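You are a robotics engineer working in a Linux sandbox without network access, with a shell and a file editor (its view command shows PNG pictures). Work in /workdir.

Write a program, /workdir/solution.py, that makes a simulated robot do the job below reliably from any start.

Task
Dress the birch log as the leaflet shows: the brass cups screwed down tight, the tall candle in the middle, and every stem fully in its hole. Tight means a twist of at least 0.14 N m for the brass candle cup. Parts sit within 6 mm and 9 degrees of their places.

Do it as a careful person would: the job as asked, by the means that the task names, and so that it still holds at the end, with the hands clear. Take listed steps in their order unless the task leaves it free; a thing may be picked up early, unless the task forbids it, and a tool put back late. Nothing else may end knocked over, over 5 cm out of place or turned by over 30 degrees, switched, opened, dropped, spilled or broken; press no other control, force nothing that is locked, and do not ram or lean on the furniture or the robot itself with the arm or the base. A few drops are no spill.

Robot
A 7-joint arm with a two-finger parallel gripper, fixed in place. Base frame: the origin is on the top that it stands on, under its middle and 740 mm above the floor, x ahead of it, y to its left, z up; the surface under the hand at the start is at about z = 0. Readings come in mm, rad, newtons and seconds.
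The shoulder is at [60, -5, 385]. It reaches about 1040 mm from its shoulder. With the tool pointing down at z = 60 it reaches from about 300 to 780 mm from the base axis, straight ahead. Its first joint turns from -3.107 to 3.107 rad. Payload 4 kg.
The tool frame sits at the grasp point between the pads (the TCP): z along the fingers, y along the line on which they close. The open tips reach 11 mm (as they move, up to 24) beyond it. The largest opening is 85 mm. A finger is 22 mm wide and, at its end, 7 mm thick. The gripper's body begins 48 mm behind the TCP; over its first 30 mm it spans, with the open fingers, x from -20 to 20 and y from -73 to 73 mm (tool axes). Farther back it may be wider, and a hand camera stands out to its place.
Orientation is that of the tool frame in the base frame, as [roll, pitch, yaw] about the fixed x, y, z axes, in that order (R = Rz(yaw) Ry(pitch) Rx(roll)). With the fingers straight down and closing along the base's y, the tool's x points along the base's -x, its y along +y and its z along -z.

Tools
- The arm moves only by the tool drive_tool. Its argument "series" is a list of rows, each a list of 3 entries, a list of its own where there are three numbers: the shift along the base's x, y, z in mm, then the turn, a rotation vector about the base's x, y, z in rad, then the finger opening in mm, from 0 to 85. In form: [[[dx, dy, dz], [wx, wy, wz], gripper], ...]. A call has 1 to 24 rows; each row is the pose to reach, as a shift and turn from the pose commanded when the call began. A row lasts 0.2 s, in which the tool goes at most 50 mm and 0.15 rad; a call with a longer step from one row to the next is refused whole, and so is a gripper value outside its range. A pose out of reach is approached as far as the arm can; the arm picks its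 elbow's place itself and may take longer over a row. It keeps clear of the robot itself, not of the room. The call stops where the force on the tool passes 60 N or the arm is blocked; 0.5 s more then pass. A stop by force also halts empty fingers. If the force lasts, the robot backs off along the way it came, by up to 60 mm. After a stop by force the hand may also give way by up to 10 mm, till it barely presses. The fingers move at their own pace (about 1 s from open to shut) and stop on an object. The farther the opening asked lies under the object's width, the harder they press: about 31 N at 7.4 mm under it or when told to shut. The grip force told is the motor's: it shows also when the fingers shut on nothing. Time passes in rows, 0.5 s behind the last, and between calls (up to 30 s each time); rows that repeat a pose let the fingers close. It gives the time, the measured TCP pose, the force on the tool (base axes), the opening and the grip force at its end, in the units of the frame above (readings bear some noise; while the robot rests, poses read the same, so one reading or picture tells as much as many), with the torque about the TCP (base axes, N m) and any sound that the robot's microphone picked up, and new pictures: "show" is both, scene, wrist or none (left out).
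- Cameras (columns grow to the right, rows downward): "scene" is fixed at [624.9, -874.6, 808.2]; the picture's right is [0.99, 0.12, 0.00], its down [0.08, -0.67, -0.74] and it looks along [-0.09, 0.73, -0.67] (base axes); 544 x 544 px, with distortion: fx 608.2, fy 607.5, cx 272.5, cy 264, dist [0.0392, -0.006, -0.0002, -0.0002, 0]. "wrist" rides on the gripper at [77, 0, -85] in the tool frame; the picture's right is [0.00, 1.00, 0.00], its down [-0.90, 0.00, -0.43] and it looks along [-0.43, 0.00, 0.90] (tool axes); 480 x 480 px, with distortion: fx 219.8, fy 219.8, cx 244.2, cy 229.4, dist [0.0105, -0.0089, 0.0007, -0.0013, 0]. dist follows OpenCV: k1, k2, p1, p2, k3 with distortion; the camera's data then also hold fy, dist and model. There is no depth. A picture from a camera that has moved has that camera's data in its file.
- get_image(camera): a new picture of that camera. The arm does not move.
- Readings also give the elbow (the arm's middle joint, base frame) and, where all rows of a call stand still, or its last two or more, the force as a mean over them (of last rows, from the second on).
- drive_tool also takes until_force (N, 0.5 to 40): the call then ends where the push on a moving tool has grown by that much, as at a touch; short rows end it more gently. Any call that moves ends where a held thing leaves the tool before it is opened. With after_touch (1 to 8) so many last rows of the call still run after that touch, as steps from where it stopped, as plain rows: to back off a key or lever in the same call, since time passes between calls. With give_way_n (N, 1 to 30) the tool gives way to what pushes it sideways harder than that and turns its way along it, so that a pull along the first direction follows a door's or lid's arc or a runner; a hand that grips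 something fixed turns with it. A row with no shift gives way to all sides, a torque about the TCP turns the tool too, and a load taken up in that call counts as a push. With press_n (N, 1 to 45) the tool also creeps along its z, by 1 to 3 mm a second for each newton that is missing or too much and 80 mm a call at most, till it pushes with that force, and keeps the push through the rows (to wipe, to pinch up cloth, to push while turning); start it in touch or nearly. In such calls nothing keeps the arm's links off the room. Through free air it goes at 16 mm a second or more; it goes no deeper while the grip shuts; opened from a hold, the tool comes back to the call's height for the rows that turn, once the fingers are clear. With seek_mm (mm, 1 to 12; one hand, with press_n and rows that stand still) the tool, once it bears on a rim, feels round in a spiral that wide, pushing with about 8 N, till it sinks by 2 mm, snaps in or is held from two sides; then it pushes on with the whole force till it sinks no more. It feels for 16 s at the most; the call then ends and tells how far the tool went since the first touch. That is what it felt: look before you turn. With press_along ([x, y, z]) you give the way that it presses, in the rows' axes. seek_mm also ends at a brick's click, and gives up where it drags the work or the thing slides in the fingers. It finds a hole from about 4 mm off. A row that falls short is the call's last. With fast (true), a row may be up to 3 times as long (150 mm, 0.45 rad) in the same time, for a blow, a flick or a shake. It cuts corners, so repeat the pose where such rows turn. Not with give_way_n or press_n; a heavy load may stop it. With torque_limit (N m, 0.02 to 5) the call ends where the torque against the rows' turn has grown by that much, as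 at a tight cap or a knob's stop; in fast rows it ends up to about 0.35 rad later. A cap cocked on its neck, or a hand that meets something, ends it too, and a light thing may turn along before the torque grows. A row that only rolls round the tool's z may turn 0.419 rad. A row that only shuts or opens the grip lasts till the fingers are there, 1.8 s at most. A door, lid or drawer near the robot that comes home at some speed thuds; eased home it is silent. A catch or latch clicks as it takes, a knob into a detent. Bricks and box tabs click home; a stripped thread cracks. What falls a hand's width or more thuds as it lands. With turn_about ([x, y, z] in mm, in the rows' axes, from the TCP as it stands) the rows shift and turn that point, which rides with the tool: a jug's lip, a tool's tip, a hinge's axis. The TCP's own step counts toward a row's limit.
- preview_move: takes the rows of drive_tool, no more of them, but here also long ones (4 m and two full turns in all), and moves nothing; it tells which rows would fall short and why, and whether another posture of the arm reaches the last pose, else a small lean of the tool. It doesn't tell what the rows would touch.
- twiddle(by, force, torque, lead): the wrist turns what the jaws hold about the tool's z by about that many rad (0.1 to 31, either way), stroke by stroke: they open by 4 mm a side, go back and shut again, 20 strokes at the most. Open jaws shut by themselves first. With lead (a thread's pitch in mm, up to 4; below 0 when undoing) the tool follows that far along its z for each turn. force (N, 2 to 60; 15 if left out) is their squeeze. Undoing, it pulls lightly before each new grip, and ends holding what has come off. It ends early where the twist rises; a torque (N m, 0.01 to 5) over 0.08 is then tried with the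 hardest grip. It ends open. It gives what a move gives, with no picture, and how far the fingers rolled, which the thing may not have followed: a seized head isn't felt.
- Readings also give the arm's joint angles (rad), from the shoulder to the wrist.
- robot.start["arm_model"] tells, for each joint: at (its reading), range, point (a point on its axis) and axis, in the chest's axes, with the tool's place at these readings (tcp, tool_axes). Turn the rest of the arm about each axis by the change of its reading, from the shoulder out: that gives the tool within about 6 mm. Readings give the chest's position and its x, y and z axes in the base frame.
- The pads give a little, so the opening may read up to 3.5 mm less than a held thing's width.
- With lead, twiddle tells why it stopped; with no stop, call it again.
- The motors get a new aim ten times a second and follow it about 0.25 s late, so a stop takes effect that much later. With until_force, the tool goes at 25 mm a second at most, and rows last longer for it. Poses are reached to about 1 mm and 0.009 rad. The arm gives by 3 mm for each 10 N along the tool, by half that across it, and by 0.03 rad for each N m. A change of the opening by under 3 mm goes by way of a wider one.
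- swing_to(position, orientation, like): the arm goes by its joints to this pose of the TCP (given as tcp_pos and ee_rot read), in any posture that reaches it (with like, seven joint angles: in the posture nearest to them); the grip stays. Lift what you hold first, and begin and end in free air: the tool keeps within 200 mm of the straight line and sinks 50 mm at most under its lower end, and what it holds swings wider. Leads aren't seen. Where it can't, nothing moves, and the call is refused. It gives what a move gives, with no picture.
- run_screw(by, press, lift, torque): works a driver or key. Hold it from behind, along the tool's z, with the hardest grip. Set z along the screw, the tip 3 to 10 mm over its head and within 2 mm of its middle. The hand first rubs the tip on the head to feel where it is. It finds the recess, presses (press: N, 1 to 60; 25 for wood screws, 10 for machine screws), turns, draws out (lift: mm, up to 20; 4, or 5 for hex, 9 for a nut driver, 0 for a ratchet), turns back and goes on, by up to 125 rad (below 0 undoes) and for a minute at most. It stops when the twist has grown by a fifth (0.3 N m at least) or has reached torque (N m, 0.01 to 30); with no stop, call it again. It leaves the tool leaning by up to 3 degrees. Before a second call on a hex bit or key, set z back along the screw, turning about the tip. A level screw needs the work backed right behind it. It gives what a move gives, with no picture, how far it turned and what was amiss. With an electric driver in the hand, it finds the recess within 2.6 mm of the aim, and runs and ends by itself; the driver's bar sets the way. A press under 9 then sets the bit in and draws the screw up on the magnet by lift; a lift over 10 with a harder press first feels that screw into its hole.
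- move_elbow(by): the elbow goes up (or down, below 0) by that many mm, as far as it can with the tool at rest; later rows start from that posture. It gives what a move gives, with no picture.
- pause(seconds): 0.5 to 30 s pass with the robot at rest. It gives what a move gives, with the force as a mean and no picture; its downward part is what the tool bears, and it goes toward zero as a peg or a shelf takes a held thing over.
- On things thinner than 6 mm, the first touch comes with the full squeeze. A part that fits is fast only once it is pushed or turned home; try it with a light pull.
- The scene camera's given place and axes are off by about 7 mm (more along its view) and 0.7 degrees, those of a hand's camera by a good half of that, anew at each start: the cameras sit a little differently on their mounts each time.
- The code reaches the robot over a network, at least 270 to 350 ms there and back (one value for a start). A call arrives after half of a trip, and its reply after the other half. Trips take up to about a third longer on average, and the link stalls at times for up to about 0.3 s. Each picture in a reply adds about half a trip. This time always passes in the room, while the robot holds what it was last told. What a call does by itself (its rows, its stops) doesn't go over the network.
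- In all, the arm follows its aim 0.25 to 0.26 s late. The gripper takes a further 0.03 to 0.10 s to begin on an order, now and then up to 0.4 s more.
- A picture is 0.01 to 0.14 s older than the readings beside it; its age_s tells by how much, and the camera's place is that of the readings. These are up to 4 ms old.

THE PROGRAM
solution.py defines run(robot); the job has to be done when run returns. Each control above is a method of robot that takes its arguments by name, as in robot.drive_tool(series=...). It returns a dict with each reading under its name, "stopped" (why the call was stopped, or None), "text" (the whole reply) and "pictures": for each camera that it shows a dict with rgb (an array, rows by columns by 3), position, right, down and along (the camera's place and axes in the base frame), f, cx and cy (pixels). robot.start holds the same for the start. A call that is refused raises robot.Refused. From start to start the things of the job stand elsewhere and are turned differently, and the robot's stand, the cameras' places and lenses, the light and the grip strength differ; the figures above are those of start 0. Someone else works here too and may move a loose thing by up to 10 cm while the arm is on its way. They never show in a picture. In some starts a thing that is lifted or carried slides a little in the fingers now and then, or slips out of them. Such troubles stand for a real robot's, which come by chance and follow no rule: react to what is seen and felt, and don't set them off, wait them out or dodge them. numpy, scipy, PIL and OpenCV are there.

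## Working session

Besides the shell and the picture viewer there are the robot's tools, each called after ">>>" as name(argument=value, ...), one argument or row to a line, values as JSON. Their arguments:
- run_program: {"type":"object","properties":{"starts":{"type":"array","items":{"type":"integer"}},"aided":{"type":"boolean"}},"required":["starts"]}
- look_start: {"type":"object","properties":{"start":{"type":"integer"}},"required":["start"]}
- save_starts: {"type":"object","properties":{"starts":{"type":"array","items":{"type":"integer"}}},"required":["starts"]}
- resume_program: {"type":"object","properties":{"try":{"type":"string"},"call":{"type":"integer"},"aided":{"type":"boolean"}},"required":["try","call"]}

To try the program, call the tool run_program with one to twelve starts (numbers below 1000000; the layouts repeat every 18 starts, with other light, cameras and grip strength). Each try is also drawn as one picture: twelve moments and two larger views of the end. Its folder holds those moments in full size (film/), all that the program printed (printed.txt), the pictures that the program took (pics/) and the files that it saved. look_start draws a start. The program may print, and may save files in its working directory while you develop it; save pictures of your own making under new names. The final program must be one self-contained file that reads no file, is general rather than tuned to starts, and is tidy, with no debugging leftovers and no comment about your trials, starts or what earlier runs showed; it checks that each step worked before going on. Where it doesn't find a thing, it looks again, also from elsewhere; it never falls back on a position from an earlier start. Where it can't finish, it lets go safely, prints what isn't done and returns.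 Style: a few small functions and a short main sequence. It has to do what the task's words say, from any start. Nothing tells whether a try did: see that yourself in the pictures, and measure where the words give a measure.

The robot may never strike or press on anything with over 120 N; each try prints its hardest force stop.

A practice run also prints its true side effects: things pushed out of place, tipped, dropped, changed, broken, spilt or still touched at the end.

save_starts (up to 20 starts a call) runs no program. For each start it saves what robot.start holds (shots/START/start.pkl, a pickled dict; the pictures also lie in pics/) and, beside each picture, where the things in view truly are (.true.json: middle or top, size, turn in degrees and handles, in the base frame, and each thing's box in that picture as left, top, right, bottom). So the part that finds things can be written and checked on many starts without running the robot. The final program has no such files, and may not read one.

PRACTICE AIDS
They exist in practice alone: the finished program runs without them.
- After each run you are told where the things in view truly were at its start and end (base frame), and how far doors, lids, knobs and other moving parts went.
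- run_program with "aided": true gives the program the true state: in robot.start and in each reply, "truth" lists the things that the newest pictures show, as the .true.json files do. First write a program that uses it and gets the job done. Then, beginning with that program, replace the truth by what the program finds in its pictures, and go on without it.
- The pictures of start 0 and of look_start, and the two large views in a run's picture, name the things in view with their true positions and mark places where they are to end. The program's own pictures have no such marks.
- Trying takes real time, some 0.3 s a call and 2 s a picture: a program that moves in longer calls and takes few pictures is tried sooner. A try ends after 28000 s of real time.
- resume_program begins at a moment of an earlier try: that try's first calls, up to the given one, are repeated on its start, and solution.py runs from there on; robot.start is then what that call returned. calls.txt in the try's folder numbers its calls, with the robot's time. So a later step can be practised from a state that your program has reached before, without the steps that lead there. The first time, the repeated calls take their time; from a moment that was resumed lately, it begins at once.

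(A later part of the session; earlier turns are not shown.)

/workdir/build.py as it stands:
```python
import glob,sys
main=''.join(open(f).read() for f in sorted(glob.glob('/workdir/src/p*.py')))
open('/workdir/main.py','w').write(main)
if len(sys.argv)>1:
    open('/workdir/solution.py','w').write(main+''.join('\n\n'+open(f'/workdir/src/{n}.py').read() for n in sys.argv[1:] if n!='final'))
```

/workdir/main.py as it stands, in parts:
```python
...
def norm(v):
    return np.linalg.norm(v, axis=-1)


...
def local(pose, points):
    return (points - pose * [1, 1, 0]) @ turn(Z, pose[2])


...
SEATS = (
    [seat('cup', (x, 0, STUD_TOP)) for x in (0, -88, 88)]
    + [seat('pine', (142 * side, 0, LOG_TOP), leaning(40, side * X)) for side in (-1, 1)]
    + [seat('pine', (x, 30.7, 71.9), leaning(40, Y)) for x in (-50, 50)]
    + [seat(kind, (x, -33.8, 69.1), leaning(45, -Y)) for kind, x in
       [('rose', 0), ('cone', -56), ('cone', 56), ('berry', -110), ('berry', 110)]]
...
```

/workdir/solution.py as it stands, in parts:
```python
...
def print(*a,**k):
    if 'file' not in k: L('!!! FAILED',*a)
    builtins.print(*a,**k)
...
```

>>> run_program(
  starts=[113,100,103,116],
  aided=true,
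)

```text
start 113: the program ran to its end; ended at 776 s after 330 calls; force stops 0; side effects: none; picture: runs/027_start113/film.png
truly, at the start (base frame, mm): birch log middle [371.0, 58.0, 43.0], turned -48.0 degrees; short candle middle [219.0, 295.0, 53.0], turned -34.0 degrees; tall candle middle [173.0, 326.0, 73.0], turned -34.0 degrees; short candle middle [265.0, 265.0, 53.0], turned -34.0 degrees; pine cone middle [698.0, -352.0, 22.0], turned -145.0 degrees; berry sprig middle [227.0, -102.0, 14.0], turned -148.0 degrees; pine cone middle [621.0, -10.0, 22.0], turned 116.0 degrees; white rose middle [551.0, -127.0, 51.0], turned -45.0 degrees; pine sprig middle [604.0, -181.0, 70.0], turned -45.0 degrees; berry sprig middle [856.0, -93.0, 13.0], turned -152.0 degrees; pine sprig middle [515.0, 80.0, 24.0], turned -140.0 degrees; pine sprig middle [673.0, -61.0, 30.0], turned 166.0 degrees; pine sprig middle [400.0, -300.0, 24.0], turned -169.0 degrees; brass candle cup middle [359.0, 411.0, 17.0], turned -94.0 degrees; brass candle cup middle [126.0, 378.0, 17.0], turned 80.0 degrees; brass candle cup middle [227.0, 434.0, 17.0], turned 63.0 degrees
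truly, at the end (base frame, mm): birch log middle [371.0, 58.0, 43.0], turned -48.0 degrees; short candle middle [219.0, 295.0, 53.0], turned -34.0 degrees; tall candle middle [371.0, 58.0, 155.0], turned -91.0 degrees; short candle middle [265.0, 264.0, 53.0], turned -34.0 degrees; pine cone middle [698.0, -352.0, 22.0], turned -145.0 degrees; berry sprig middle [227.0, -102.0, 14.0], turned -148.0 degrees; pine cone middle [621.0, -10.0, 22.0], turned 116.0 degrees; white rose middle [551.0, -127.0, 51.0], turned -45.0 degrees; pine sprig middle [604.0, -181.0, 70.0], turned -45.0 degrees; berry sprig middle [856.0, -93.0, 13.0], turned -152.0 degrees; pine sprig middle [515.0, 80.0, 24.0], turned -140.0 degrees; pine sprig middle [673.0, -61.0, 30.0], turned 166.0 degrees; pine sprig middle [400.0, -300.0, 24.0], turned -169.0 degrees; brass candle cup middle [359.0, 411.0, 17.0], turned -94.0 degrees; brass candle cup middle [126.0, 378.0, 17.0], turned 80.0 degrees; brass candle cup middle [371.0, 58.0, 93.0], turned 9.0 degrees
375 s: the tall candle leans in its cup.
604 s: the tall candle does not go into its place.

start 100: the program ran to its end; ended at 717 s after 295 calls; force stops 0; side effects: none; picture: runs/027_start100/film.png
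truly, at the start (base frame, mm): birch log middle [442.0, -11.0, 43.0], turned -45.0 degrees; short candle middle [247.0, 171.0, 53.0], turned -60.0 degrees; tall candle middle [220.0, 218.0, 73.0], turned -60.0 degrees; short candle middle [274.0, 123.0, 53.0], turned -60.0 degrees; pine cone middle [410.0, -264.0, 22.0], turned 59.0 degrees; berry sprig middle [247.0, -98.0, 13.0], turned 98.0 degrees; pine cone middle [490.0, -353.0, 22.0], turned 110.0 degrees; white rose middle [586.0, -162.0, 51.0], turned -45.0 degrees; pine sprig middle [713.0, -46.0, 24.0], turned -58.0 degrees; berry sprig middle [768.0, -367.0, 13.0], turned -20.0 degrees; pine sprig middle [626.0, -26.0, 23.0], turned -179.0 degrees; pine sprig middle [751.0, -155.0, 30.0], turned 89.0 degrees; pine sprig middle [549.0, -466.0, 24.0], turned -171.0 degrees; brass candle cup middle [317.0, -165.0, 17.0], turned 35.0 degrees; brass candle cup middle [197.0, 349.0, 17.0], turned -118.0 degrees; brass candle cup middle [317.0, 270.0, 17.0], turned -34.0 degrees
truly, at the end (base frame, mm): birch log middle [442.0, -11.0, 43.0], turned -45.0 degrees; short candle middle [247.0, 171.0, 53.0], turned -60.0 degrees; tall candle middle [442.0, -11.0, 155.0], turned -103.0 degrees; short candle middle [274.0, 123.0, 53.0], turned -60.0 degrees; pine cone middle [410.0, -264.0, 22.0], turned 59.0 degrees; berry sprig middle [247.0, -98.0, 13.0], turned 98.0 degrees; pine cone middle [490.0, -353.0, 22.0], turned 110.0 degrees; white rose middle [586.0, -162.0, 51.0], turned -45.0 degrees; pine sprig middle [713.0, -46.0, 24.0], turned -58.0 degrees; berry sprig middle [768.0, -367.0, 13.0], turned -20.0 degrees; pine sprig middle [626.0, -26.0, 23.0], turned -179.0 degrees; pine sprig middle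 [751.0, -155.0, 30.0], turned 89.0 degrees; pine sprig middle [549.0, -466.0, 24.0], turned -171.0 degrees; brass candle cup middle [317.0, -165.0, 17.0], turned 35.0 degrees; brass candle cup middle [442.0, -11.0, 93.0], turned 124.0 degrees; brass candle cup middle [317.0, 270.0, 17.0], turned -34.0 degrees
361 s: the tall candle leans in its cup.
539 s: something is in the way.

start 103: the program ran to its end; ended at 806 s after 347 calls; force stops 0; side effects: none; picture: runs/027_start103/film.png
truly, at the start (base frame, mm): birch log middle [325.0, 162.0, 43.0], turned -25.0 degrees; short candle middle [145.0, 394.0, 53.0], turned -46.0 degrees; tall candle middle [107.0, 434.0, 73.0], turned -46.0 degrees; short candle middle [184.0, 355.0, 53.0], turned -46.0 degrees; pine cone middle [677.0, -3.0, 22.0], turned 153.0 degrees; berry sprig middle [256.0, -31.0, 14.0], turned 17.0 degrees; pine cone middle [742.0, -55.0, 22.0], turned -82.0 degrees; white rose middle [424.0, -112.0, 51.0], turned -33.0 degrees; pine sprig middle [211.0, -133.0, 24.0], turned 9.0 degrees; berry sprig middle [334.0, -256.0, 14.0], turned -34.0 degrees; pine sprig middle [435.0, -304.0, 24.0], turned -170.0 degrees; pine sprig middle [606.0, 30.0, 29.0], turned 133.0 degrees; pine sprig middle [620.0, -138.0, 55.0], turned 176.0 degrees; brass candle cup middle [185.0, 72.0, 17.0], turned 39.0 degrees; brass candle cup middle [199.0, 472.0, 17.0], turned 137.0 degrees; brass candle cup middle [83.0, 329.0, 17.0], turned -141.0 degrees
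truly, at the end (base frame, mm): birch log middle [325.0, 162.0, 43.0], turned -25.0 degrees; short candle middle [145.0, 394.0, 53.0], turned -45.0 degrees; tall candle middle [325.0, 162.0, 155.0], turned -117.0 degrees; short candle middle [184.0, 355.0, 53.0], turned -45.0 degrees; pine cone middle [677.0, -3.0, 22.0], turned 153.0 degrees; berry sprig middle [256.0, -31.0, 14.0], turned 17.0 degrees; pine cone middle [742.0, -55.0, 22.0], turned -82.0 degrees; white rose middle [424.0, -112.0, 51.0], turned -33.0 degrees; pine sprig middle [211.0, -133.0, 24.0], turned 9.0 degrees; berry sprig middle [334.0, -256.0, 14.0], turned -34.0 degrees; pine sprig middle [435.0, -304.0, 24.0], turned -170.0 degrees; pine sprig middle [606.0, 30.0, 29.0], turned 133.0 degrees; pine sprig middle [620.0, -138.0, 55.0], turned 176.0 degrees; brass candle cup middle [185.0, 72.0, 17.0], turned 39.0 degrees; brass candle cup middle [325.0, 162.0, 93.0], turned -134.0 degrees; brass candle cup middle [83.0, 329.0, 17.0], turned -141.0 degrees
387 s: the tall candle leans in its cup.
634 s: the tall candle does not go into its place.

start 116: the program ran to its end; ended at 766 s after 325 calls; force stops 0; side effects: none; picture: runs/027_start116/film.png
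truly, at the start (base frame, mm): birch log middle [275.0, 310.0, 43.0], turned 0.0 degrees; short candle middle [-5.0, 397.0, 53.0], turned 5.0 degrees; tall candle middle [-60.0, 393.0, 73.0], turned 5.0 degrees; short candle middle [50.0, 402.0, 53.0], turned 5.0 degrees; pine cone middle [576.0, 52.0, 22.0], turned -81.0 degrees; berry sprig middle [810.0, 245.0, 13.0], turned 100.0 degrees; pine cone middle [491.0, 431.0, 16.0], turned 89.0 degrees; white rose middle [727.0, 517.0, 15.0], turned -60.0 degrees; pine sprig middle [414.0, 137.0, 24.0], turned 152.0 degrees; berry sprig middle [593.0, 459.0, 14.0], turned 120.0 degrees; pine sprig middle [426.0, 421.0, 23.0], turned -66.0 degrees; pine sprig middle [351.0, 425.0, 23.0], turned 157.0 degrees; pine sprig middle [548.0, 178.0, 31.0], turned 26.0 degrees; brass candle cup middle [-132.0, 395.0, 17.0], turned -53.0 degrees; brass candle cup middle [-21.0, 503.0, 17.0], turned -11.0 degrees; brass candle cup middle [289.0, 145.0, 17.0], turned -90.0 degrees
truly, at the end (base frame, mm): birch log middle [275.0, 310.0, 43.0], turned 0.0 degrees; short candle middle [-5.0, 397.0, 53.0], turned 5.0 degrees; tall candle middle [274.0, 310.0, 155.0], turned -104.0 degrees; short candle middle [50.0, 402.0, 53.0], turned 5.0 degrees; pine cone middle [576.0, 52.0, 22.0], turned -81.0 degrees; berry sprig middle [810.0, 245.0, 13.0], turned 100.0 degrees; pine cone middle [491.0, 431.0, 16.0], turned 89.0 degrees; white rose middle [727.0, 517.0, 15.0], turned -60.0 degrees; pine sprig middle [414.0, 137.0, 24.0], turned 152.0 degrees; berry sprig middle [593.0, 459.0, 14.0], turned 120.0 degrees; pine sprig middle [426.0, 421.0, 23.0], turned -66.0 degrees; pine sprig middle [351.0, 425.0, 23.0], turned 157.0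 degrees; pine sprig middle [548.0, 178.0, 31.0], turned 26.0 degrees; brass candle cup middle [-132.0, 395.0, 17.0], turned -53.0 degrees; brass candle cup middle [275.0, 310.0, 93.0], turned -82.0 degrees; brass candle cup middle [289.0, 145.0, 17.0], turned -90.0 degrees
359 s: the tall candle leans in its cup.
594 s: the tall candle does not go into its place.
```

```bash
cd /workdir && python3 build.py final && cmp main.py solution.py && rm -rf src_028 && cp -r src src_028 && cp solution.py final_028.py && grep -n "open(\|pickle\|truth" solution.py; md5sum solution.py
```

```text
240570492dbcd29e52c939fdfa220d58  solution.py
```

>>> run_program(
  starts=[200,201,202,203],
)

```text
start 200: the program ran to its end; ended at 2263 s after 1033 calls; force stops 0; side effects: none; picture: runs/028_start200/film.png
truly, at the start (base frame, mm): birch log middle [372.0, 81.0, 43.0], turned -39.0 degrees; short candle middle [222.0, 316.0, 53.0], turned -57.0 degrees; tall candle middle [192.0, 362.0, 73.0], turned -57.0 degrees; short candle middle [252.0, 270.0, 53.0], turned -57.0 degrees; pine cone middle [305.0, -36.0, 22.0], turned 50.0 degrees; berry sprig middle [548.0, -237.0, 51.0], turned -45.0 degrees; pine cone middle [424.0, -170.0, 22.0], turned -14.0 degrees; white rose middle [551.0, -127.0, 51.0], turned -45.0 degrees; pine sprig middle [361.0, -128.0, 24.0], turned 126.0 degrees; berry sprig middle [762.0, -283.0, 13.0], turned -32.0 degrees; pine sprig middle [628.0, -21.0, 24.0], turned 112.0 degrees; pine sprig middle [779.0, 17.0, 24.0], turned 55.0 degrees; pine sprig middle [466.0, -371.0, 24.0], turned 161.0 degrees; brass candle cup middle [150.0, 190.0, 17.0], turned 47.0 degrees; brass candle cup middle [309.0, 414.0,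 17.0], turned 16.0 degrees; candle log leaflet middle [529.0, 256.0, 133.0], turned -43.0 degrees
truly, at the end (base frame, mm): birch log middle [372.0, 82.0, 43.0], turned -39.0 degrees; short candle middle [303.0, 137.0, 135.0], turned 129.0 degrees; tall candle middle [372.0, 82.0, 155.0], turned -108.0 degrees; short candle middle [441.0, 28.0, 135.0], turned -149.0 degrees; pine cone middle [299.0, 80.0, 81.0], turned 6.0 degrees; berry sprig middle [257.0, 115.0, 80.0], turned -104.0 degrees; pine cone middle [386.0, 10.0, 81.0], turned 125.0 degrees; white rose middle [343.0, 46.0, 79.0], turned -8.0 degrees; pine sprig middle [366.0, 156.0, 97.0], turned 139.0 degrees; berry sprig middle [429.0, -22.0, 80.0], turned -80.0 degrees; pine sprig middle [500.0, -21.0, 101.0], turned 48.0 degrees; pine sprig middle [444.0, 93.0, 97.0], turned 173.0 degrees; pine sprig middle [243.0, 184.0, 101.0], turned -114.0 degrees; brass candle cup middle [440.0, 27.0, 93.0], turned -24.0 degrees; brass candle cup middle [303.0, 137.0, 93.0], turned -3.0 degrees; brass candle cup middle [372.0, 82.0, 93.0], turned -115.0 degrees
The log is dressed.

start 201: the program ran to its end; ended at 3219 s after 1514 calls; force stops 0; side effects: none; picture: runs/028_start201/film.png
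truly, at the start (base frame, mm): birch log middle [310.0, 275.0, 43.0], turned -90.0 degrees; short candle middle [409.0, 520.0, 53.0], turned -96.0 degrees; tall candle middle [415.0, 574.0, 73.0], turned -96.0 degrees; short candle middle [403.0, 465.0, 53.0], turned -96.0 degrees; pine cone middle [153.0, 200.0, 22.0], turned -104.0 degrees; berry sprig middle [207.0, 131.0, 13.0], turned 24.0 degrees; pine cone middle [507.0, -163.0, 22.0], turned -62.0 degrees; white rose middle [195.0, -242.0, 39.0], turned 179.0 degrees; pine sprig middle [287.0, -44.0, 70.0], turned -85.0 degrees; berry sprig middle [234.0, -258.0, 13.0], turned 149.0 degrees; pine sprig middle [416.0, 276.0, 24.0], turned 1.0 degrees; pine sprig middle [456.0, -29.0, 24.0], turned -12.0 degrees; pine sprig middle [365.0, -234.0, 24.0], turned 52.0 degrees; brass candle cup middle [214.0, 349.0, 17.0], turned -82.0 degrees; brass candle cup middle [244.0, 524.0, 17.0], turned 122.0 degrees; brass candle cup middle [181.0, 658.0, 17.0], turned -149.0 degrees
truly, at the end (base frame, mm): birch log middle [309.0, 274.0, 43.0], turned -90.0 degrees; short candle middle [308.0, 362.0, 135.0], turned -99.0 degrees; tall candle middle [308.0, 274.0, 155.0], turned -94.0 degrees; short candle middle [310.0, 186.0, 135.0], turned -114.0 degrees; pine cone middle [262.0, 218.0, 81.0], turned -120.0 degrees; berry sprig middle [264.0, 164.0, 80.0], turned -93.0 degrees; pine cone middle [261.0, 330.0, 81.0], turned -61.0 degrees; white rose middle [263.0, 274.0, 79.0], turned -152.0 degrees; pine sprig middle [309.0, 110.0, 101.0], turned 3.0 degrees; berry sprig middle [263.0, 384.0, 80.0], turned -59.0 degrees; pine sprig middle [363.0, 224.0, 97.0], turned 88.0 degrees; pine sprig middle [308.0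, 438.0, 101.0], turned -175.0 degrees; pine sprig middle [363.0, 324.0, 97.0], turned 91.0 degrees; brass candle cup middle [309.0, 186.0, 93.0], turned 163.0 degrees; brass candle cup middle [308.0, 362.0, 93.0], turned 111.0 degrees; brass candle cup middle [309.0, 274.0, 93.0], turned 176.0 degrees
788 s: the pine does not go into its place.
1410 s: the rose slipped out of the fingers.
2720 s: the tall candle does not go into its place.
The log is dressed.

start 202: the program ran to its end; ended at 2559 s after 1265 calls; force stops 0; side effects: none; picture: runs/028_start202/film.png
truly, at the start (base frame, mm): birch log middle [310.0, 375.0, 43.0], turned -90.0 degrees; short candle middle [389.0, 643.0, 53.0], turned -104.0 degrees; tall candle middle [403.0, 696.0, 73.0], turned -104.0 degrees; short candle middle [376.0, 589.0, 53.0], turned -104.0 degrees; pine cone middle [171.0, 245.0, 22.0], turned -114.0 degrees; berry sprig middle [536.0, 59.0, 13.0], turned -170.0 degrees; pine cone middle [418.0, 177.0, 22.0], turned -39.0 degrees; white rose middle [216.0, -50.0, 42.0], turned 55.0 degrees; pine sprig middle [177.0, 117.0, 30.0], turned -58.0 degrees; berry sprig middle [459.0, 107.0, 13.0], turned -89.0 degrees; pine sprig middle [277.0, -130.0, 24.0], turned 1.0 degrees; pine sprig middle [540.0, -65.0, 24.0], turned -148.0 degrees; pine sprig middle [399.0, -93.0, 24.0], turned -14.0 degrees; brass candle cup middle [434.0, 484.0, 17.0], turned 175.0 degrees; brass candle cup middle [472.0, 671.0, 17.0], turned 101.0 degrees; brass candle cup middle [291.0, 592.0, 17.0], turned 48.0 degrees
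truly, at the end (base frame, mm): birch log middle [311.0, 373.0, 43.0], turned -90.0 degrees; short candle middle [311.0, 285.0, 135.0], turned -4.0 degrees; tall candle middle [311.0, 373.0, 155.0], turned 106.0 degrees; short candle middle [311.0, 461.0, 135.0], turned -107.0 degrees; pine cone middle [264.0, 317.0, 81.0], turned -174.0 degrees; berry sprig middle [265.0, 483.0, 80.0], turned -65.0 degrees; pine cone middle [264.0, 429.0, 81.0], turned -64.0 degrees; white rose middle [265.0, 373.0, 79.0], turned -153.0 degrees; pine sprig middle [365.0, 323.0, 97.0], turned 104.0 degrees; berry sprig middle [265.0, 263.0, 80.0], turned -114.0 degrees; pine sprig middle [311.0, 537.0, 101.0], turned -177.0 degrees; pine sprig middle [311.0, 208.0, 101.0], turned 3.0 degrees; pine sprig middle [365.0, 422.0, 97.0], turned 92.0 degrees; brass candle cup middle [311.0, 373.0, 93.0], turned -31.0 degrees; brass candle cup middle [311.0, 285.0, 93.0], turned -107.0 degrees; brass candle cup middle [311.0, 461.0, 93.0], turned 27.0 degrees
1334 s: the fingers did not get the cone.
The log is dressed.

start 203: the program ran to its end; ended at 2313 s after 1147 calls; force stops 0; side effects: none; picture: runs/028_start203/film.png
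truly, at the start (base frame, mm): birch log middle [371.0, 58.0, 43.0], turned -48.0 degrees; short candle middle [219.0, 295.0, 53.0], turned -34.0 degrees; tall candle middle [173.0, 326.0, 73.0], turned -34.0 degrees; short candle middle [265.0, 265.0, 53.0], turned -34.0 degrees; pine cone middle [698.0, -352.0, 22.0], turned -145.0 degrees; berry sprig middle [227.0, -102.0, 14.0], turned -148.0 degrees; pine cone middle [621.0, -10.0, 22.0], turned 116.0 degrees; white rose middle [551.0, -127.0, 51.0], turned -45.0 degrees; pine sprig middle [604.0, -181.0, 70.0], turned -45.0 degrees; berry sprig middle [856.0, -93.0, 13.0], turned -152.0 degrees; pine sprig middle [515.0, 80.0, 24.0], turned -140.0 degrees; pine sprig middle [673.0, -61.0, 30.0], turned 166.0 degrees; pine sprig middle [400.0, -300.0, 24.0], turned -169.0 degrees; brass candle cup middle [359.0, 411.0, 17.0], turned -94.0 degrees; brass candle cup middle [126.0, 378.0, 17.0], turned 80.0 degrees; brass candle cup middle [227.0, 434.0, 17.0], turned 63.0 degrees
truly, at the end (base frame, mm): birch log middle [371.0, 58.0, 43.0], turned -48.0 degrees; short candle middle [312.0, 123.0, 135.0], turned -43.0 degrees; tall candle middle [371.0, 58.0, 155.0], turned -8.0 degrees; short candle middle [430.0, -8.0, 135.0], turned -135.0 degrees; pine cone middle [298.0, 68.0, 81.0], turned -3.0 degrees; berry sprig middle [410.0, -54.0, 80.0], turned -79.0 degrees; pine cone middle [373.0, -15.0, 81.0], turned -144.0 degrees; white rose middle [337.0, 27.0, 79.0], turned -14.0 degrees; pine sprig middle [261.0, 180.0, 101.0], turned 28.0 degrees; berry sprig middle [263.0, 109.0, 80.0], turned 6.0 degrees; pine sprig middle [481.0, -64.0, 101.0], turned 39.0 degrees; pine sprig middle [445.0,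 57.0, 97.0], turned 134.0 degrees; pine sprig middle [377.0, 131.0, 97.0], turned 165.0 degrees; brass candle cup middle [430.0, -8.0, 93.0], turned -13.0 degrees; brass candle cup middle [312.0, 123.0, 93.0], turned 153.0 degrees; brass candle cup middle [371.0, 58.0, 93.0], turned 14.0 degrees
287 s: the cup is not where it was.
The log is dressed.
```

```bash
cd /workdir; md5sum solution.py; ls runs/028_start200 runs/028_start200/film | head -40; cat > chk.py <<'E'
"""check end positions (typed from the run replies) against the seats"""
import sys,numpy as np
from main import SEATS,home_of,local
LEN={'cup':34,'tall candle':130,'short candle':90,'pine':None,'cone':None,'berry':None,'rose':None}
PLACE={'cup':[(x,0,93) for x in(0,-88,88)],'tall':[(0,0,155)],'short':[(-88,0,135),(88,0,135)],'pine':[(-164,0,101),(164,0,101),(-50,54,97),(50,54,97)],
 'rose':[(0,-46,79)],'cone':[(-56,-47.5,81),(56,-47.5,81)],'berry':[(-110,-46,80),(110,-46,80)]}
ORDER='short tall short cone berry cone rose pine berry pine pine pine cup cup cup'.split()
def check(name,text):
    v=np.array(text.replace(',',' ').split(),float); log=np.r_[v[:2],np.radians(v[2])]; P=local(log,v[3:].reshape(-1,3)); used=set(); worst=0
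    for k,p in zip(ORDER,P):
        d=np.linalg.norm(np.array(PLACE[k])-p,axis=1); used.add((k,d.argmin())); worst=max(worst,d.min())
    print(name,'places filled',len(used),'worst mm %.1f'%worst)
for l in open('ends.txt'): check(*l.split(':'))
E
cat > ends.txt <<'E'
200: 372 82 -39, 303 137 135, 372 82 155, 441 28 135, 299 80 81, 257 115 80, 386 10 81, 343 46 79, 366 156 97, 429 -22 80, 500 -21 101, 444 93 97, 243 184 101, 440 27 93, 303 137 93, 372 82 93
201: 309 274 -90, 308 362 135, 308 274 155, 310 186 135, 262 218 81, 264 164 80, 261 330 81, 263 274 79, 309 110 101, 263 384 80, 363 224 97, 308 438 101, 363 324 97, 309 186 93, 308 362 93, 309 274 93
202: 311 373 -90, 311 285 135, 311 373 155, 311 461 135, 264 317 81, 265 483 80, 264 429 81, 265 373 79, 365 323 97, 265 263 80, 311 537 101, 311 208 101, 365 422 97, 311 373 93, 311 285 93, 311 461 93
203: 371 58 -48, 312 123 135, 371 58 155, 430 -8 135, 298 68 81, 410 -54 80, 373 -15 81, 337 27 79, 261 180 101, 263 109 80, 481 -64 101, 445 57 97, 377 131 97, 430 -8 93, 312 123 93, 371 58 93
E
python3 chk.py
```

```text
240570492dbcd29e52c939fdfa220d58  solution.py
runs/028_start200:
calls.txt
film
film.png
pics
printed.txt
solution.py

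runs/028_start200/film:
00_0s.png
01_37s.png
02_113s.png
03_220s.png
04_342s.png
05_527s.png
06_823s.png
07_1133s.png
08_1393s.png
09_1631s.png
10_2016s.png
11_2263s.png
200 places filled 15 worst mm 2.0
201 places filled 15 worst mm 1.0
202 places filled 15 worst mm 1.0
203 places filled 15 worst mm 0.7
```

View /workdir/runs/028_start201/film.png

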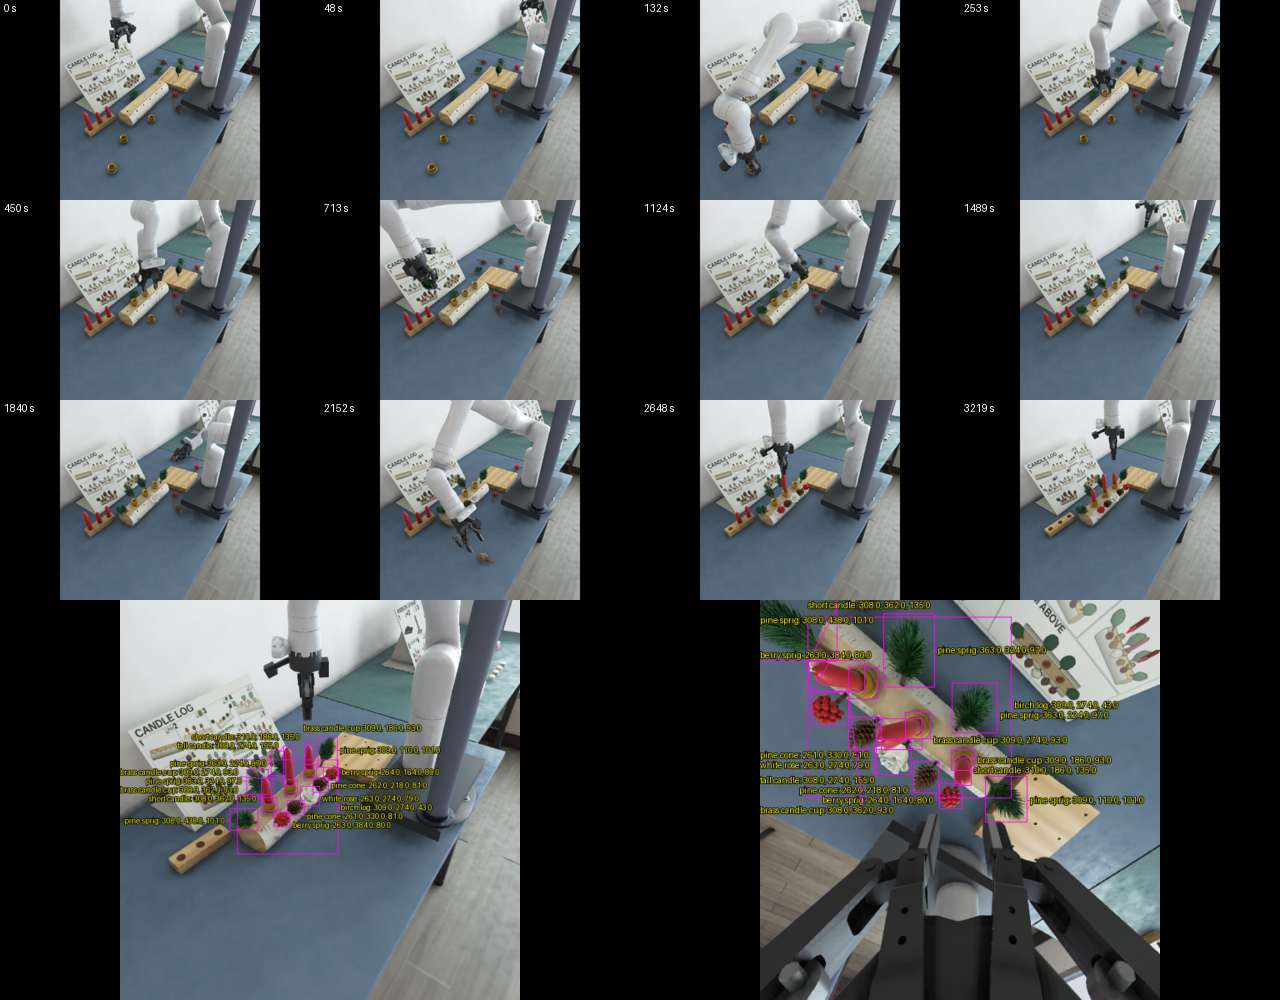

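```bash
cd /workdir && md5sum solution.py final_028.py && cat ends.txt && cat chk.py && wc -l solution.py
```

```text
240570492dbcd29e52c939fdfa220d58  solution.py
240570492dbcd29e52c939fdfa220d58  final_028.py
200: 372 82 -39, 303 137 135, 372 82 155, 441 28 135, 299 80 81, 257 115 80, 386 10 81, 343 46 79, 366 156 97, 429 -22 80, 500 -21 101, 444 93 97, 243 184 101, 440 27 93, 303 137 93, 372 82 93
201: 309 274 -90, 308 362 135, 308 274 155, 310 186 135, 262 218 81, 264 164 80, 261 330 81, 263 274 79, 309 110 101, 263 384 80, 363 224 97, 308 438 101, 363 324 97, 309 186 93, 308 362 93, 309 274 93
202: 311 373 -90, 311 285 135, 311 373 155, 311 461 135, 264 317 81, 265 483 80, 264 429 81, 265 373 79, 365 323 97, 265 263 80, 311 537 101, 311 208 101, 365 422 97, 311 373 93, 311 285 93, 311 461 93
203: 371 58 -48, 312 123 135, 371 58 155, 430 -8 135, 298 68 81, 410 -54 80, 373 -15 81, 337 27 79, 261 180 101, 263 109 80, 481 -64 101, 445 57 97, 377 131 97, 430 -8 93, 312 123 93, 371 58 93
"""check end positions (typed from the run replies) against the seats"""
import sys,numpy as np
from main import SEATS,home_of,local
LEN={'cup':34,'tall candle':130,'short candle':90,'pine':None,'cone':None,'berry':None,'rose':None}
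PLACE={'cup':[(x,0,93) for x in(0,-88,88)],'tall':[(0,0,155)],'short':[(-88,0,135),(88,0,135)],'pine':[(-164,0,101),(164,0,101),(-50,54,97),(50,54,97)],
 'rose':[(0,-46,79)],'cone':[(-56,-47.5,81),(56,-47.5,81)],'berry':[(-110,-46,80),(110,-46,80)]}
ORDER='short tall short cone berry cone rose pine berry pine pine pine cup cup cup'.split()
def check(name,text):
    v=np.array(text.replace(',',' ').split(),float); log=np.r_[v[:2],np.radians(v[2])]; P=local(log,v[3:].reshape(-1,3)); used=set(); worst=0
    for k,p in zip(ORDER,P):
        d=np.linalg.norm(np.array(PLACE[k])-p,axis=1); used.add((k,d.argmin())); worst=max(worst,d.min())
    print(name,'places filled',len(used),'worst mm %.1f'%worst)
for l in open('ends.txt'): check(*l.split(':'))
1513 solution.py
```

>>> run_program(
  starts=[204,205,206,207],
)

```text
start 204: the program ran to its end; ended at 2484 s after 1246 calls; force stops 0; side effects: none; picture: runs/029_start204/film.png
truly, at the start (base frame, mm): birch log middle [372.0, 258.0, 43.0], turned -1.0 degrees; short candle middle [37.0, 270.0, 53.0], turned -17.0 degrees; pine cone middle [435.0, 48.0, 22.0], turned -178.0 degrees; berry sprig middle [357.0, 94.0, 13.0], turned 34.0 degrees; pine cone middle [717.0, -1.0, 22.0], turned 77.0 degrees; white rose middle [520.0, 75.0, 15.0], turned -37.0 degrees; pine sprig middle [618.0, 127.0, 30.0], turned -48.0 degrees; berry sprig middle [595.0, 499.0, 14.0], turned 20.0 degrees; pine sprig middle [467.0, 373.0, 23.0], turned 166.0 degrees; pine sprig middle [852.0, 175.0, 24.0], turned -50.0 degrees; pine sprig middle [711.0, 451.0, 24.0], turned 11.0 degrees; brass candle cup middle [198.0, 74.0, 17.0], turned -9.0 degrees; brass candle cup middle [121.0, 294.0, 17.0], turned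 -26.0 degrees; brass candle cup middle [277.0, 120.0, 17.0], turned 93.0 degrees; sprig holder middle [655.0, 250.0, 16.0], turned 0.0 degrees
truly, at the end (base frame, mm): birch log middle [372.0, 258.0, 43.0], turned -1.0 degrees; short candle middle [461.0, 257.0, 135.0], turned -37.0 degrees; tall candle middle [372.0, 258.0, 155.0], turned -6.0 degrees; short candle middle [284.0, 259.0, 135.0], turned -29.0 degrees; pine cone middle [316.0, 211.0, 81.0], turned -116.0 degrees; berry sprig middle [482.0, 211.0, 80.0], turned -48.0 degrees; pine cone middle [428.0, 210.0, 81.0], turned -23.0 degrees; white rose middle [372.0, 212.0, 79.0], turned -63.0 degrees; pine sprig middle [423.0, 312.0, 97.0], turned -167.0 degrees; berry sprig middle [262.0, 213.0, 80.0], turned -85.0 degrees; pine sprig middle [323.0, 313.0, 97.0], turned -139.0 degrees; pine sprig middle [208.0, 259.0, 101.0], turned -76.0 degrees; pine sprig middle [537.0, 256.0, 101.0], turned 75.0 degrees; brass candle cup middle [460.0, 257.0, 93.0], turned -138.0 degrees; brass candle cup middle [372.0, 258.0, 93.0], turned -158.0 degrees; brass candle cup middle [284.0, 259.0, 93.0], turned -22.0 degrees
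The log is dressed.

start 205: the program ran to its end; ended at 2365 s after 1213 calls; force stops 0; side effects: none; picture: runs/029_start205/film.png
truly, at the start (base frame, mm): birch log middle [320.0, 224.0, 43.0], turned -6.0 degrees; short candle middle [-5.0, 297.0, 53.0], turned 28.0 degrees; tall candle middle [-54.0, 272.0, 73.0], turned 28.0 degrees; short candle middle [43.0, 323.0, 53.0], turned 28.0 degrees; pine cone middle [841.0, 428.0, 22.0], turned 60.0 degrees; berry sprig middle [836.0, 81.0, 14.0], turned -113.0 degrees; pine cone middle [662.0, 89.0, 22.0], turned 8.0 degrees; white rose middle [744.0, -43.0, 15.0], turned -6.0 degrees; pine sprig middle [527.0, 392.0, 23.0], turned -85.0 degrees; berry sprig middle [683.0, 442.0, 13.0], turned 56.0 degrees; pine sprig middle [500.0, -36.0, 24.0], turned 142.0 degrees; pine sprig middle [577.0, 171.0, 70.0], turned 146.0 degrees; pine sprig middle [449.0, 329.0, 24.0], turned 71.0 degrees; brass candle cup middle [391.0, 96.0, 17.0], turned 9.0 degrees; brass candle cup middle [8.0, 491.0, 17.0], turned 0.0 degrees; brass candle cup middle [316.0, 373.0, 17.0], turned 160.0 degrees
truly, at the end (base frame, mm): birch log middle [320.0, 224.0, 43.0], turned -6.0 degrees; short candle middle [408.0, 215.0, 135.0], turned -1.0 degrees; tall candle middle [321.0, 225.0, 155.0], turned -4.0 degrees; short candle middle [232.0, 234.0, 135.0], turned 38.0 degrees; pine cone middle [371.0, 171.0, 81.0], turned -102.0 degrees; berry sprig middle [206.0, 191.0, 80.0], turned -61.0 degrees; pine cone middle [259.0, 184.0, 81.0], turned -121.0 degrees; white rose middle [315.0, 179.0, 79.0], turned -90.0 degrees; pine sprig middle [376.0, 272.0, 97.0], turned -91.0 degrees; berry sprig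 middle [424.0, 167.0, 80.0], turned -60.0 degrees; pine sprig middle [484.0, 206.0, 101.0], turned 86.0 degrees; pine sprig middle [157.0, 243.0, 101.0], turned -129.0 degrees; pine sprig middle [277.0, 284.0, 97.0], turned -52.0 degrees; brass candle cup middle [408.0, 214.0, 93.0], turned 92.0 degrees; brass candle cup middle [233.0, 234.0, 93.0], turned -72.0 degrees; brass candle cup middle [320.0, 224.0, 93.0], turned 143.0 degrees
The log is dressed.

start 206: the program ran to its end; ended at 3099 s after 1512 calls; force stops 0; side effects: none; picture: runs/029_start206/film.png
truly, at the start (base frame, mm): birch log middle [275.0, 310.0, 43.0], turned 0.0 degrees; short candle middle [-5.0, 397.0, 53.0], turned 5.0 degrees; tall candle middle [-60.0, 393.0, 73.0], turned 5.0 degrees; short candle middle [50.0, 402.0, 53.0], turned 5.0 degrees; pine cone middle [576.0, 52.0, 22.0], turned -81.0 degrees; berry sprig middle [810.0, 245.0, 13.0], turned 100.0 degrees; pine cone middle [491.0, 431.0, 16.0], turned 89.0 degrees; white rose middle [727.0, 517.0, 15.0], turned -60.0 degrees; pine sprig middle [414.0, 137.0, 24.0], turned 152.0 degrees; berry sprig middle [593.0, 459.0, 14.0], turned 120.0 degrees; pine sprig middle [426.0, 421.0, 23.0], turned -66.0 degrees; pine sprig middle [351.0, 425.0, 23.0], turned 157.0 degrees; pine sprig middle [548.0, 178.0, 31.0], turned 26.0 degrees; brass candle cup middle [-132.0, 395.0, 17.0], turned -53.0 degrees; brass candle cup middle [-21.0, 503.0, 17.0], turned -11.0 degrees; brass candle cup middle [289.0, 145.0, 17.0], turned -90.0 degrees
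truly, at the end (base frame, mm): birch log middle [275.0, 310.0, 43.0], turned 0.0 degrees; short candle middle [363.0, 310.0, 135.0], turned -85.0 degrees; tall candle middle [275.0, 310.0, 155.0], turned -88.0 degrees; short candle middle [186.0, 310.0, 135.0], turned -56.0 degrees; pine cone middle [219.0, 263.0, 81.0], turned 16.0 degrees; berry sprig middle [385.0, 264.0, 80.0], turned -25.0 degrees; pine cone middle [331.0, 263.0, 81.0], turned -56.0 degrees; white rose middle [275.0, 265.0, 79.0], turned 156.0 degrees; pine sprig middle [110.0, 310.0, 101.0], turned -86.0 degrees; berry sprig middle [165.0, 264.0, 80.0], turned 2.0 degrees; pine sprig middle [324.0, 364.0, 97.0], turned 178.0 degrees; pine sprig middle [224.0, 364.0, 97.0], turned -147.0 degrees; pine sprig middle [439.0, 310.0, 101.0], turned 87.0 degrees; brass candle cup middle [275.0, 310.0, 93.0], turned -127.0 degrees; brass candle cup middle [363.0, 310.0, 93.0], turned -68.0 degrees; brass candle cup middle [187.0, 310.0, 93.0], turned 4.0 degrees
122 s: the cup is not where it was.
646 s: the cup slipped out of the fingers.
1470 s: the pine does not go into its place.
The log is dressed.

start 207: the program ran to its end; ended at 3219 s after 1486 calls; force stops 0; side effects: none; picture: runs/029_start207/film.png
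truly, at the start (base frame, mm): birch log middle [425.0, 310.0, 43.0], turned 0.0 degrees; short candle middle [166.0, 285.0, 53.0], turned -24.0 degrees; tall candle middle [115.0, 308.0, 73.0], turned -24.0 degrees; short candle middle [216.0, 263.0, 53.0], turned -24.0 degrees; pine cone middle [356.0, 193.0, 22.0], turned 178.0 degrees; berry sprig middle [755.0, 220.0, 51.0], turned 0.0 degrees; pine cone middle [761.0, 12.0, 22.0], turned -32.0 degrees; white rose middle [503.0, 145.0, 15.0], turned 137.0 degrees; pine sprig middle [718.0, 138.0, 24.0], turned 105.0 degrees; berry sprig middle [586.0, 205.0, 13.0], turned -176.0 degrees; pine sprig middle [584.0, 425.0, 24.0], turned 48.0 degrees; pine sprig middle [882.0, 447.0, 23.0], turned 89.0 degrees; pine sprig middle [751.0, 498.0, 24.0], turned -104.0 degrees; brass candle cup middle [25.0, 292.0, 17.0], turned -124.0 degrees; brass candle cup middle [32.0, 433.0, 17.0], turned 25.0 degrees; brass candle cup middle [159.0, 545.0, 17.0], turned 101.0 degrees
truly, at the end (base frame, mm): birch log middle [425.0, 310.0, 43.0], turned 0.0 degrees; short candle middle [166.0, 285.0, 53.0], turned -24.0 degrees; tall candle middle [115.0, 308.0, 73.0], turned -24.0 degrees; short candle middle [216.0, 263.0, 53.0], turned -24.0 degrees; pine cone middle [356.0, 193.0, 22.0], turned 178.0 degrees; berry sprig middle [755.0, 220.0, 51.0], turned 0.0 degrees; pine cone middle [-4.0, 494.0, 22.0], turned 20.0 degrees; white rose middle [425.0, 265.0, 79.0], turned 9.0 degrees; pine sprig middle [375.0, 364.0, 97.0], turned -166.0 degrees; berry sprig middle [586.0, 205.0, 13.0], turned -176.0 degrees; pine sprig middle [589.0, 310.0, 101.0], turned 78.0 degrees; pine sprig middle [475.0, 365.0, 97.0], turned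 -10.0 degrees; pine sprig middle [261.0, 310.0, 101.0], turned -76.0 degrees; brass candle cup middle [337.0, 310.0, 93.0], turned -111.0 degrees; brass candle cup middle [425.0, 310.0, 93.0], turned -51.0 degrees; brass candle cup middle [513.0, 310.0, 93.0], turned 170.0 degrees
1048 s: the pine does not go into its place.
1506 s: row 1 steps farther than a row can; nothing moved.
1621 s: row 1 steps farther than a row can; nothing moved.
1737 s: row 1 steps farther than a row can; nothing moved.
1853 s: row 1 steps farther than a row can; nothing moved.
2038 s: row 1 steps farther than a row can; nothing moved.
2270 s: row 1 steps farther than a row can; nothing moved.
2501 s: row 1 steps farther than a row can; nothing moved.
2733 s: row 1 steps farther than a row can; nothing moved.
2956 s: row 1 steps farther than a row can; nothing moved.
3198 s: row 1 steps farther than a row can; nothing moved.
The job is not finished.
Not done: the cone at -56 mm from the middle of the log.
Not done: the cone at 56 mm from the middle of the log.
Not done: the berry at -110 mm from the middle of the log.
Not done: the berry at 110 mm from the middle of the log.
Not done: the tall candle at 0 mm from the middle of the log.
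Not done: the short candle at -88 mm from the middle of the log.
Not done: the short candle at 88 mm from the middle of the log.
```

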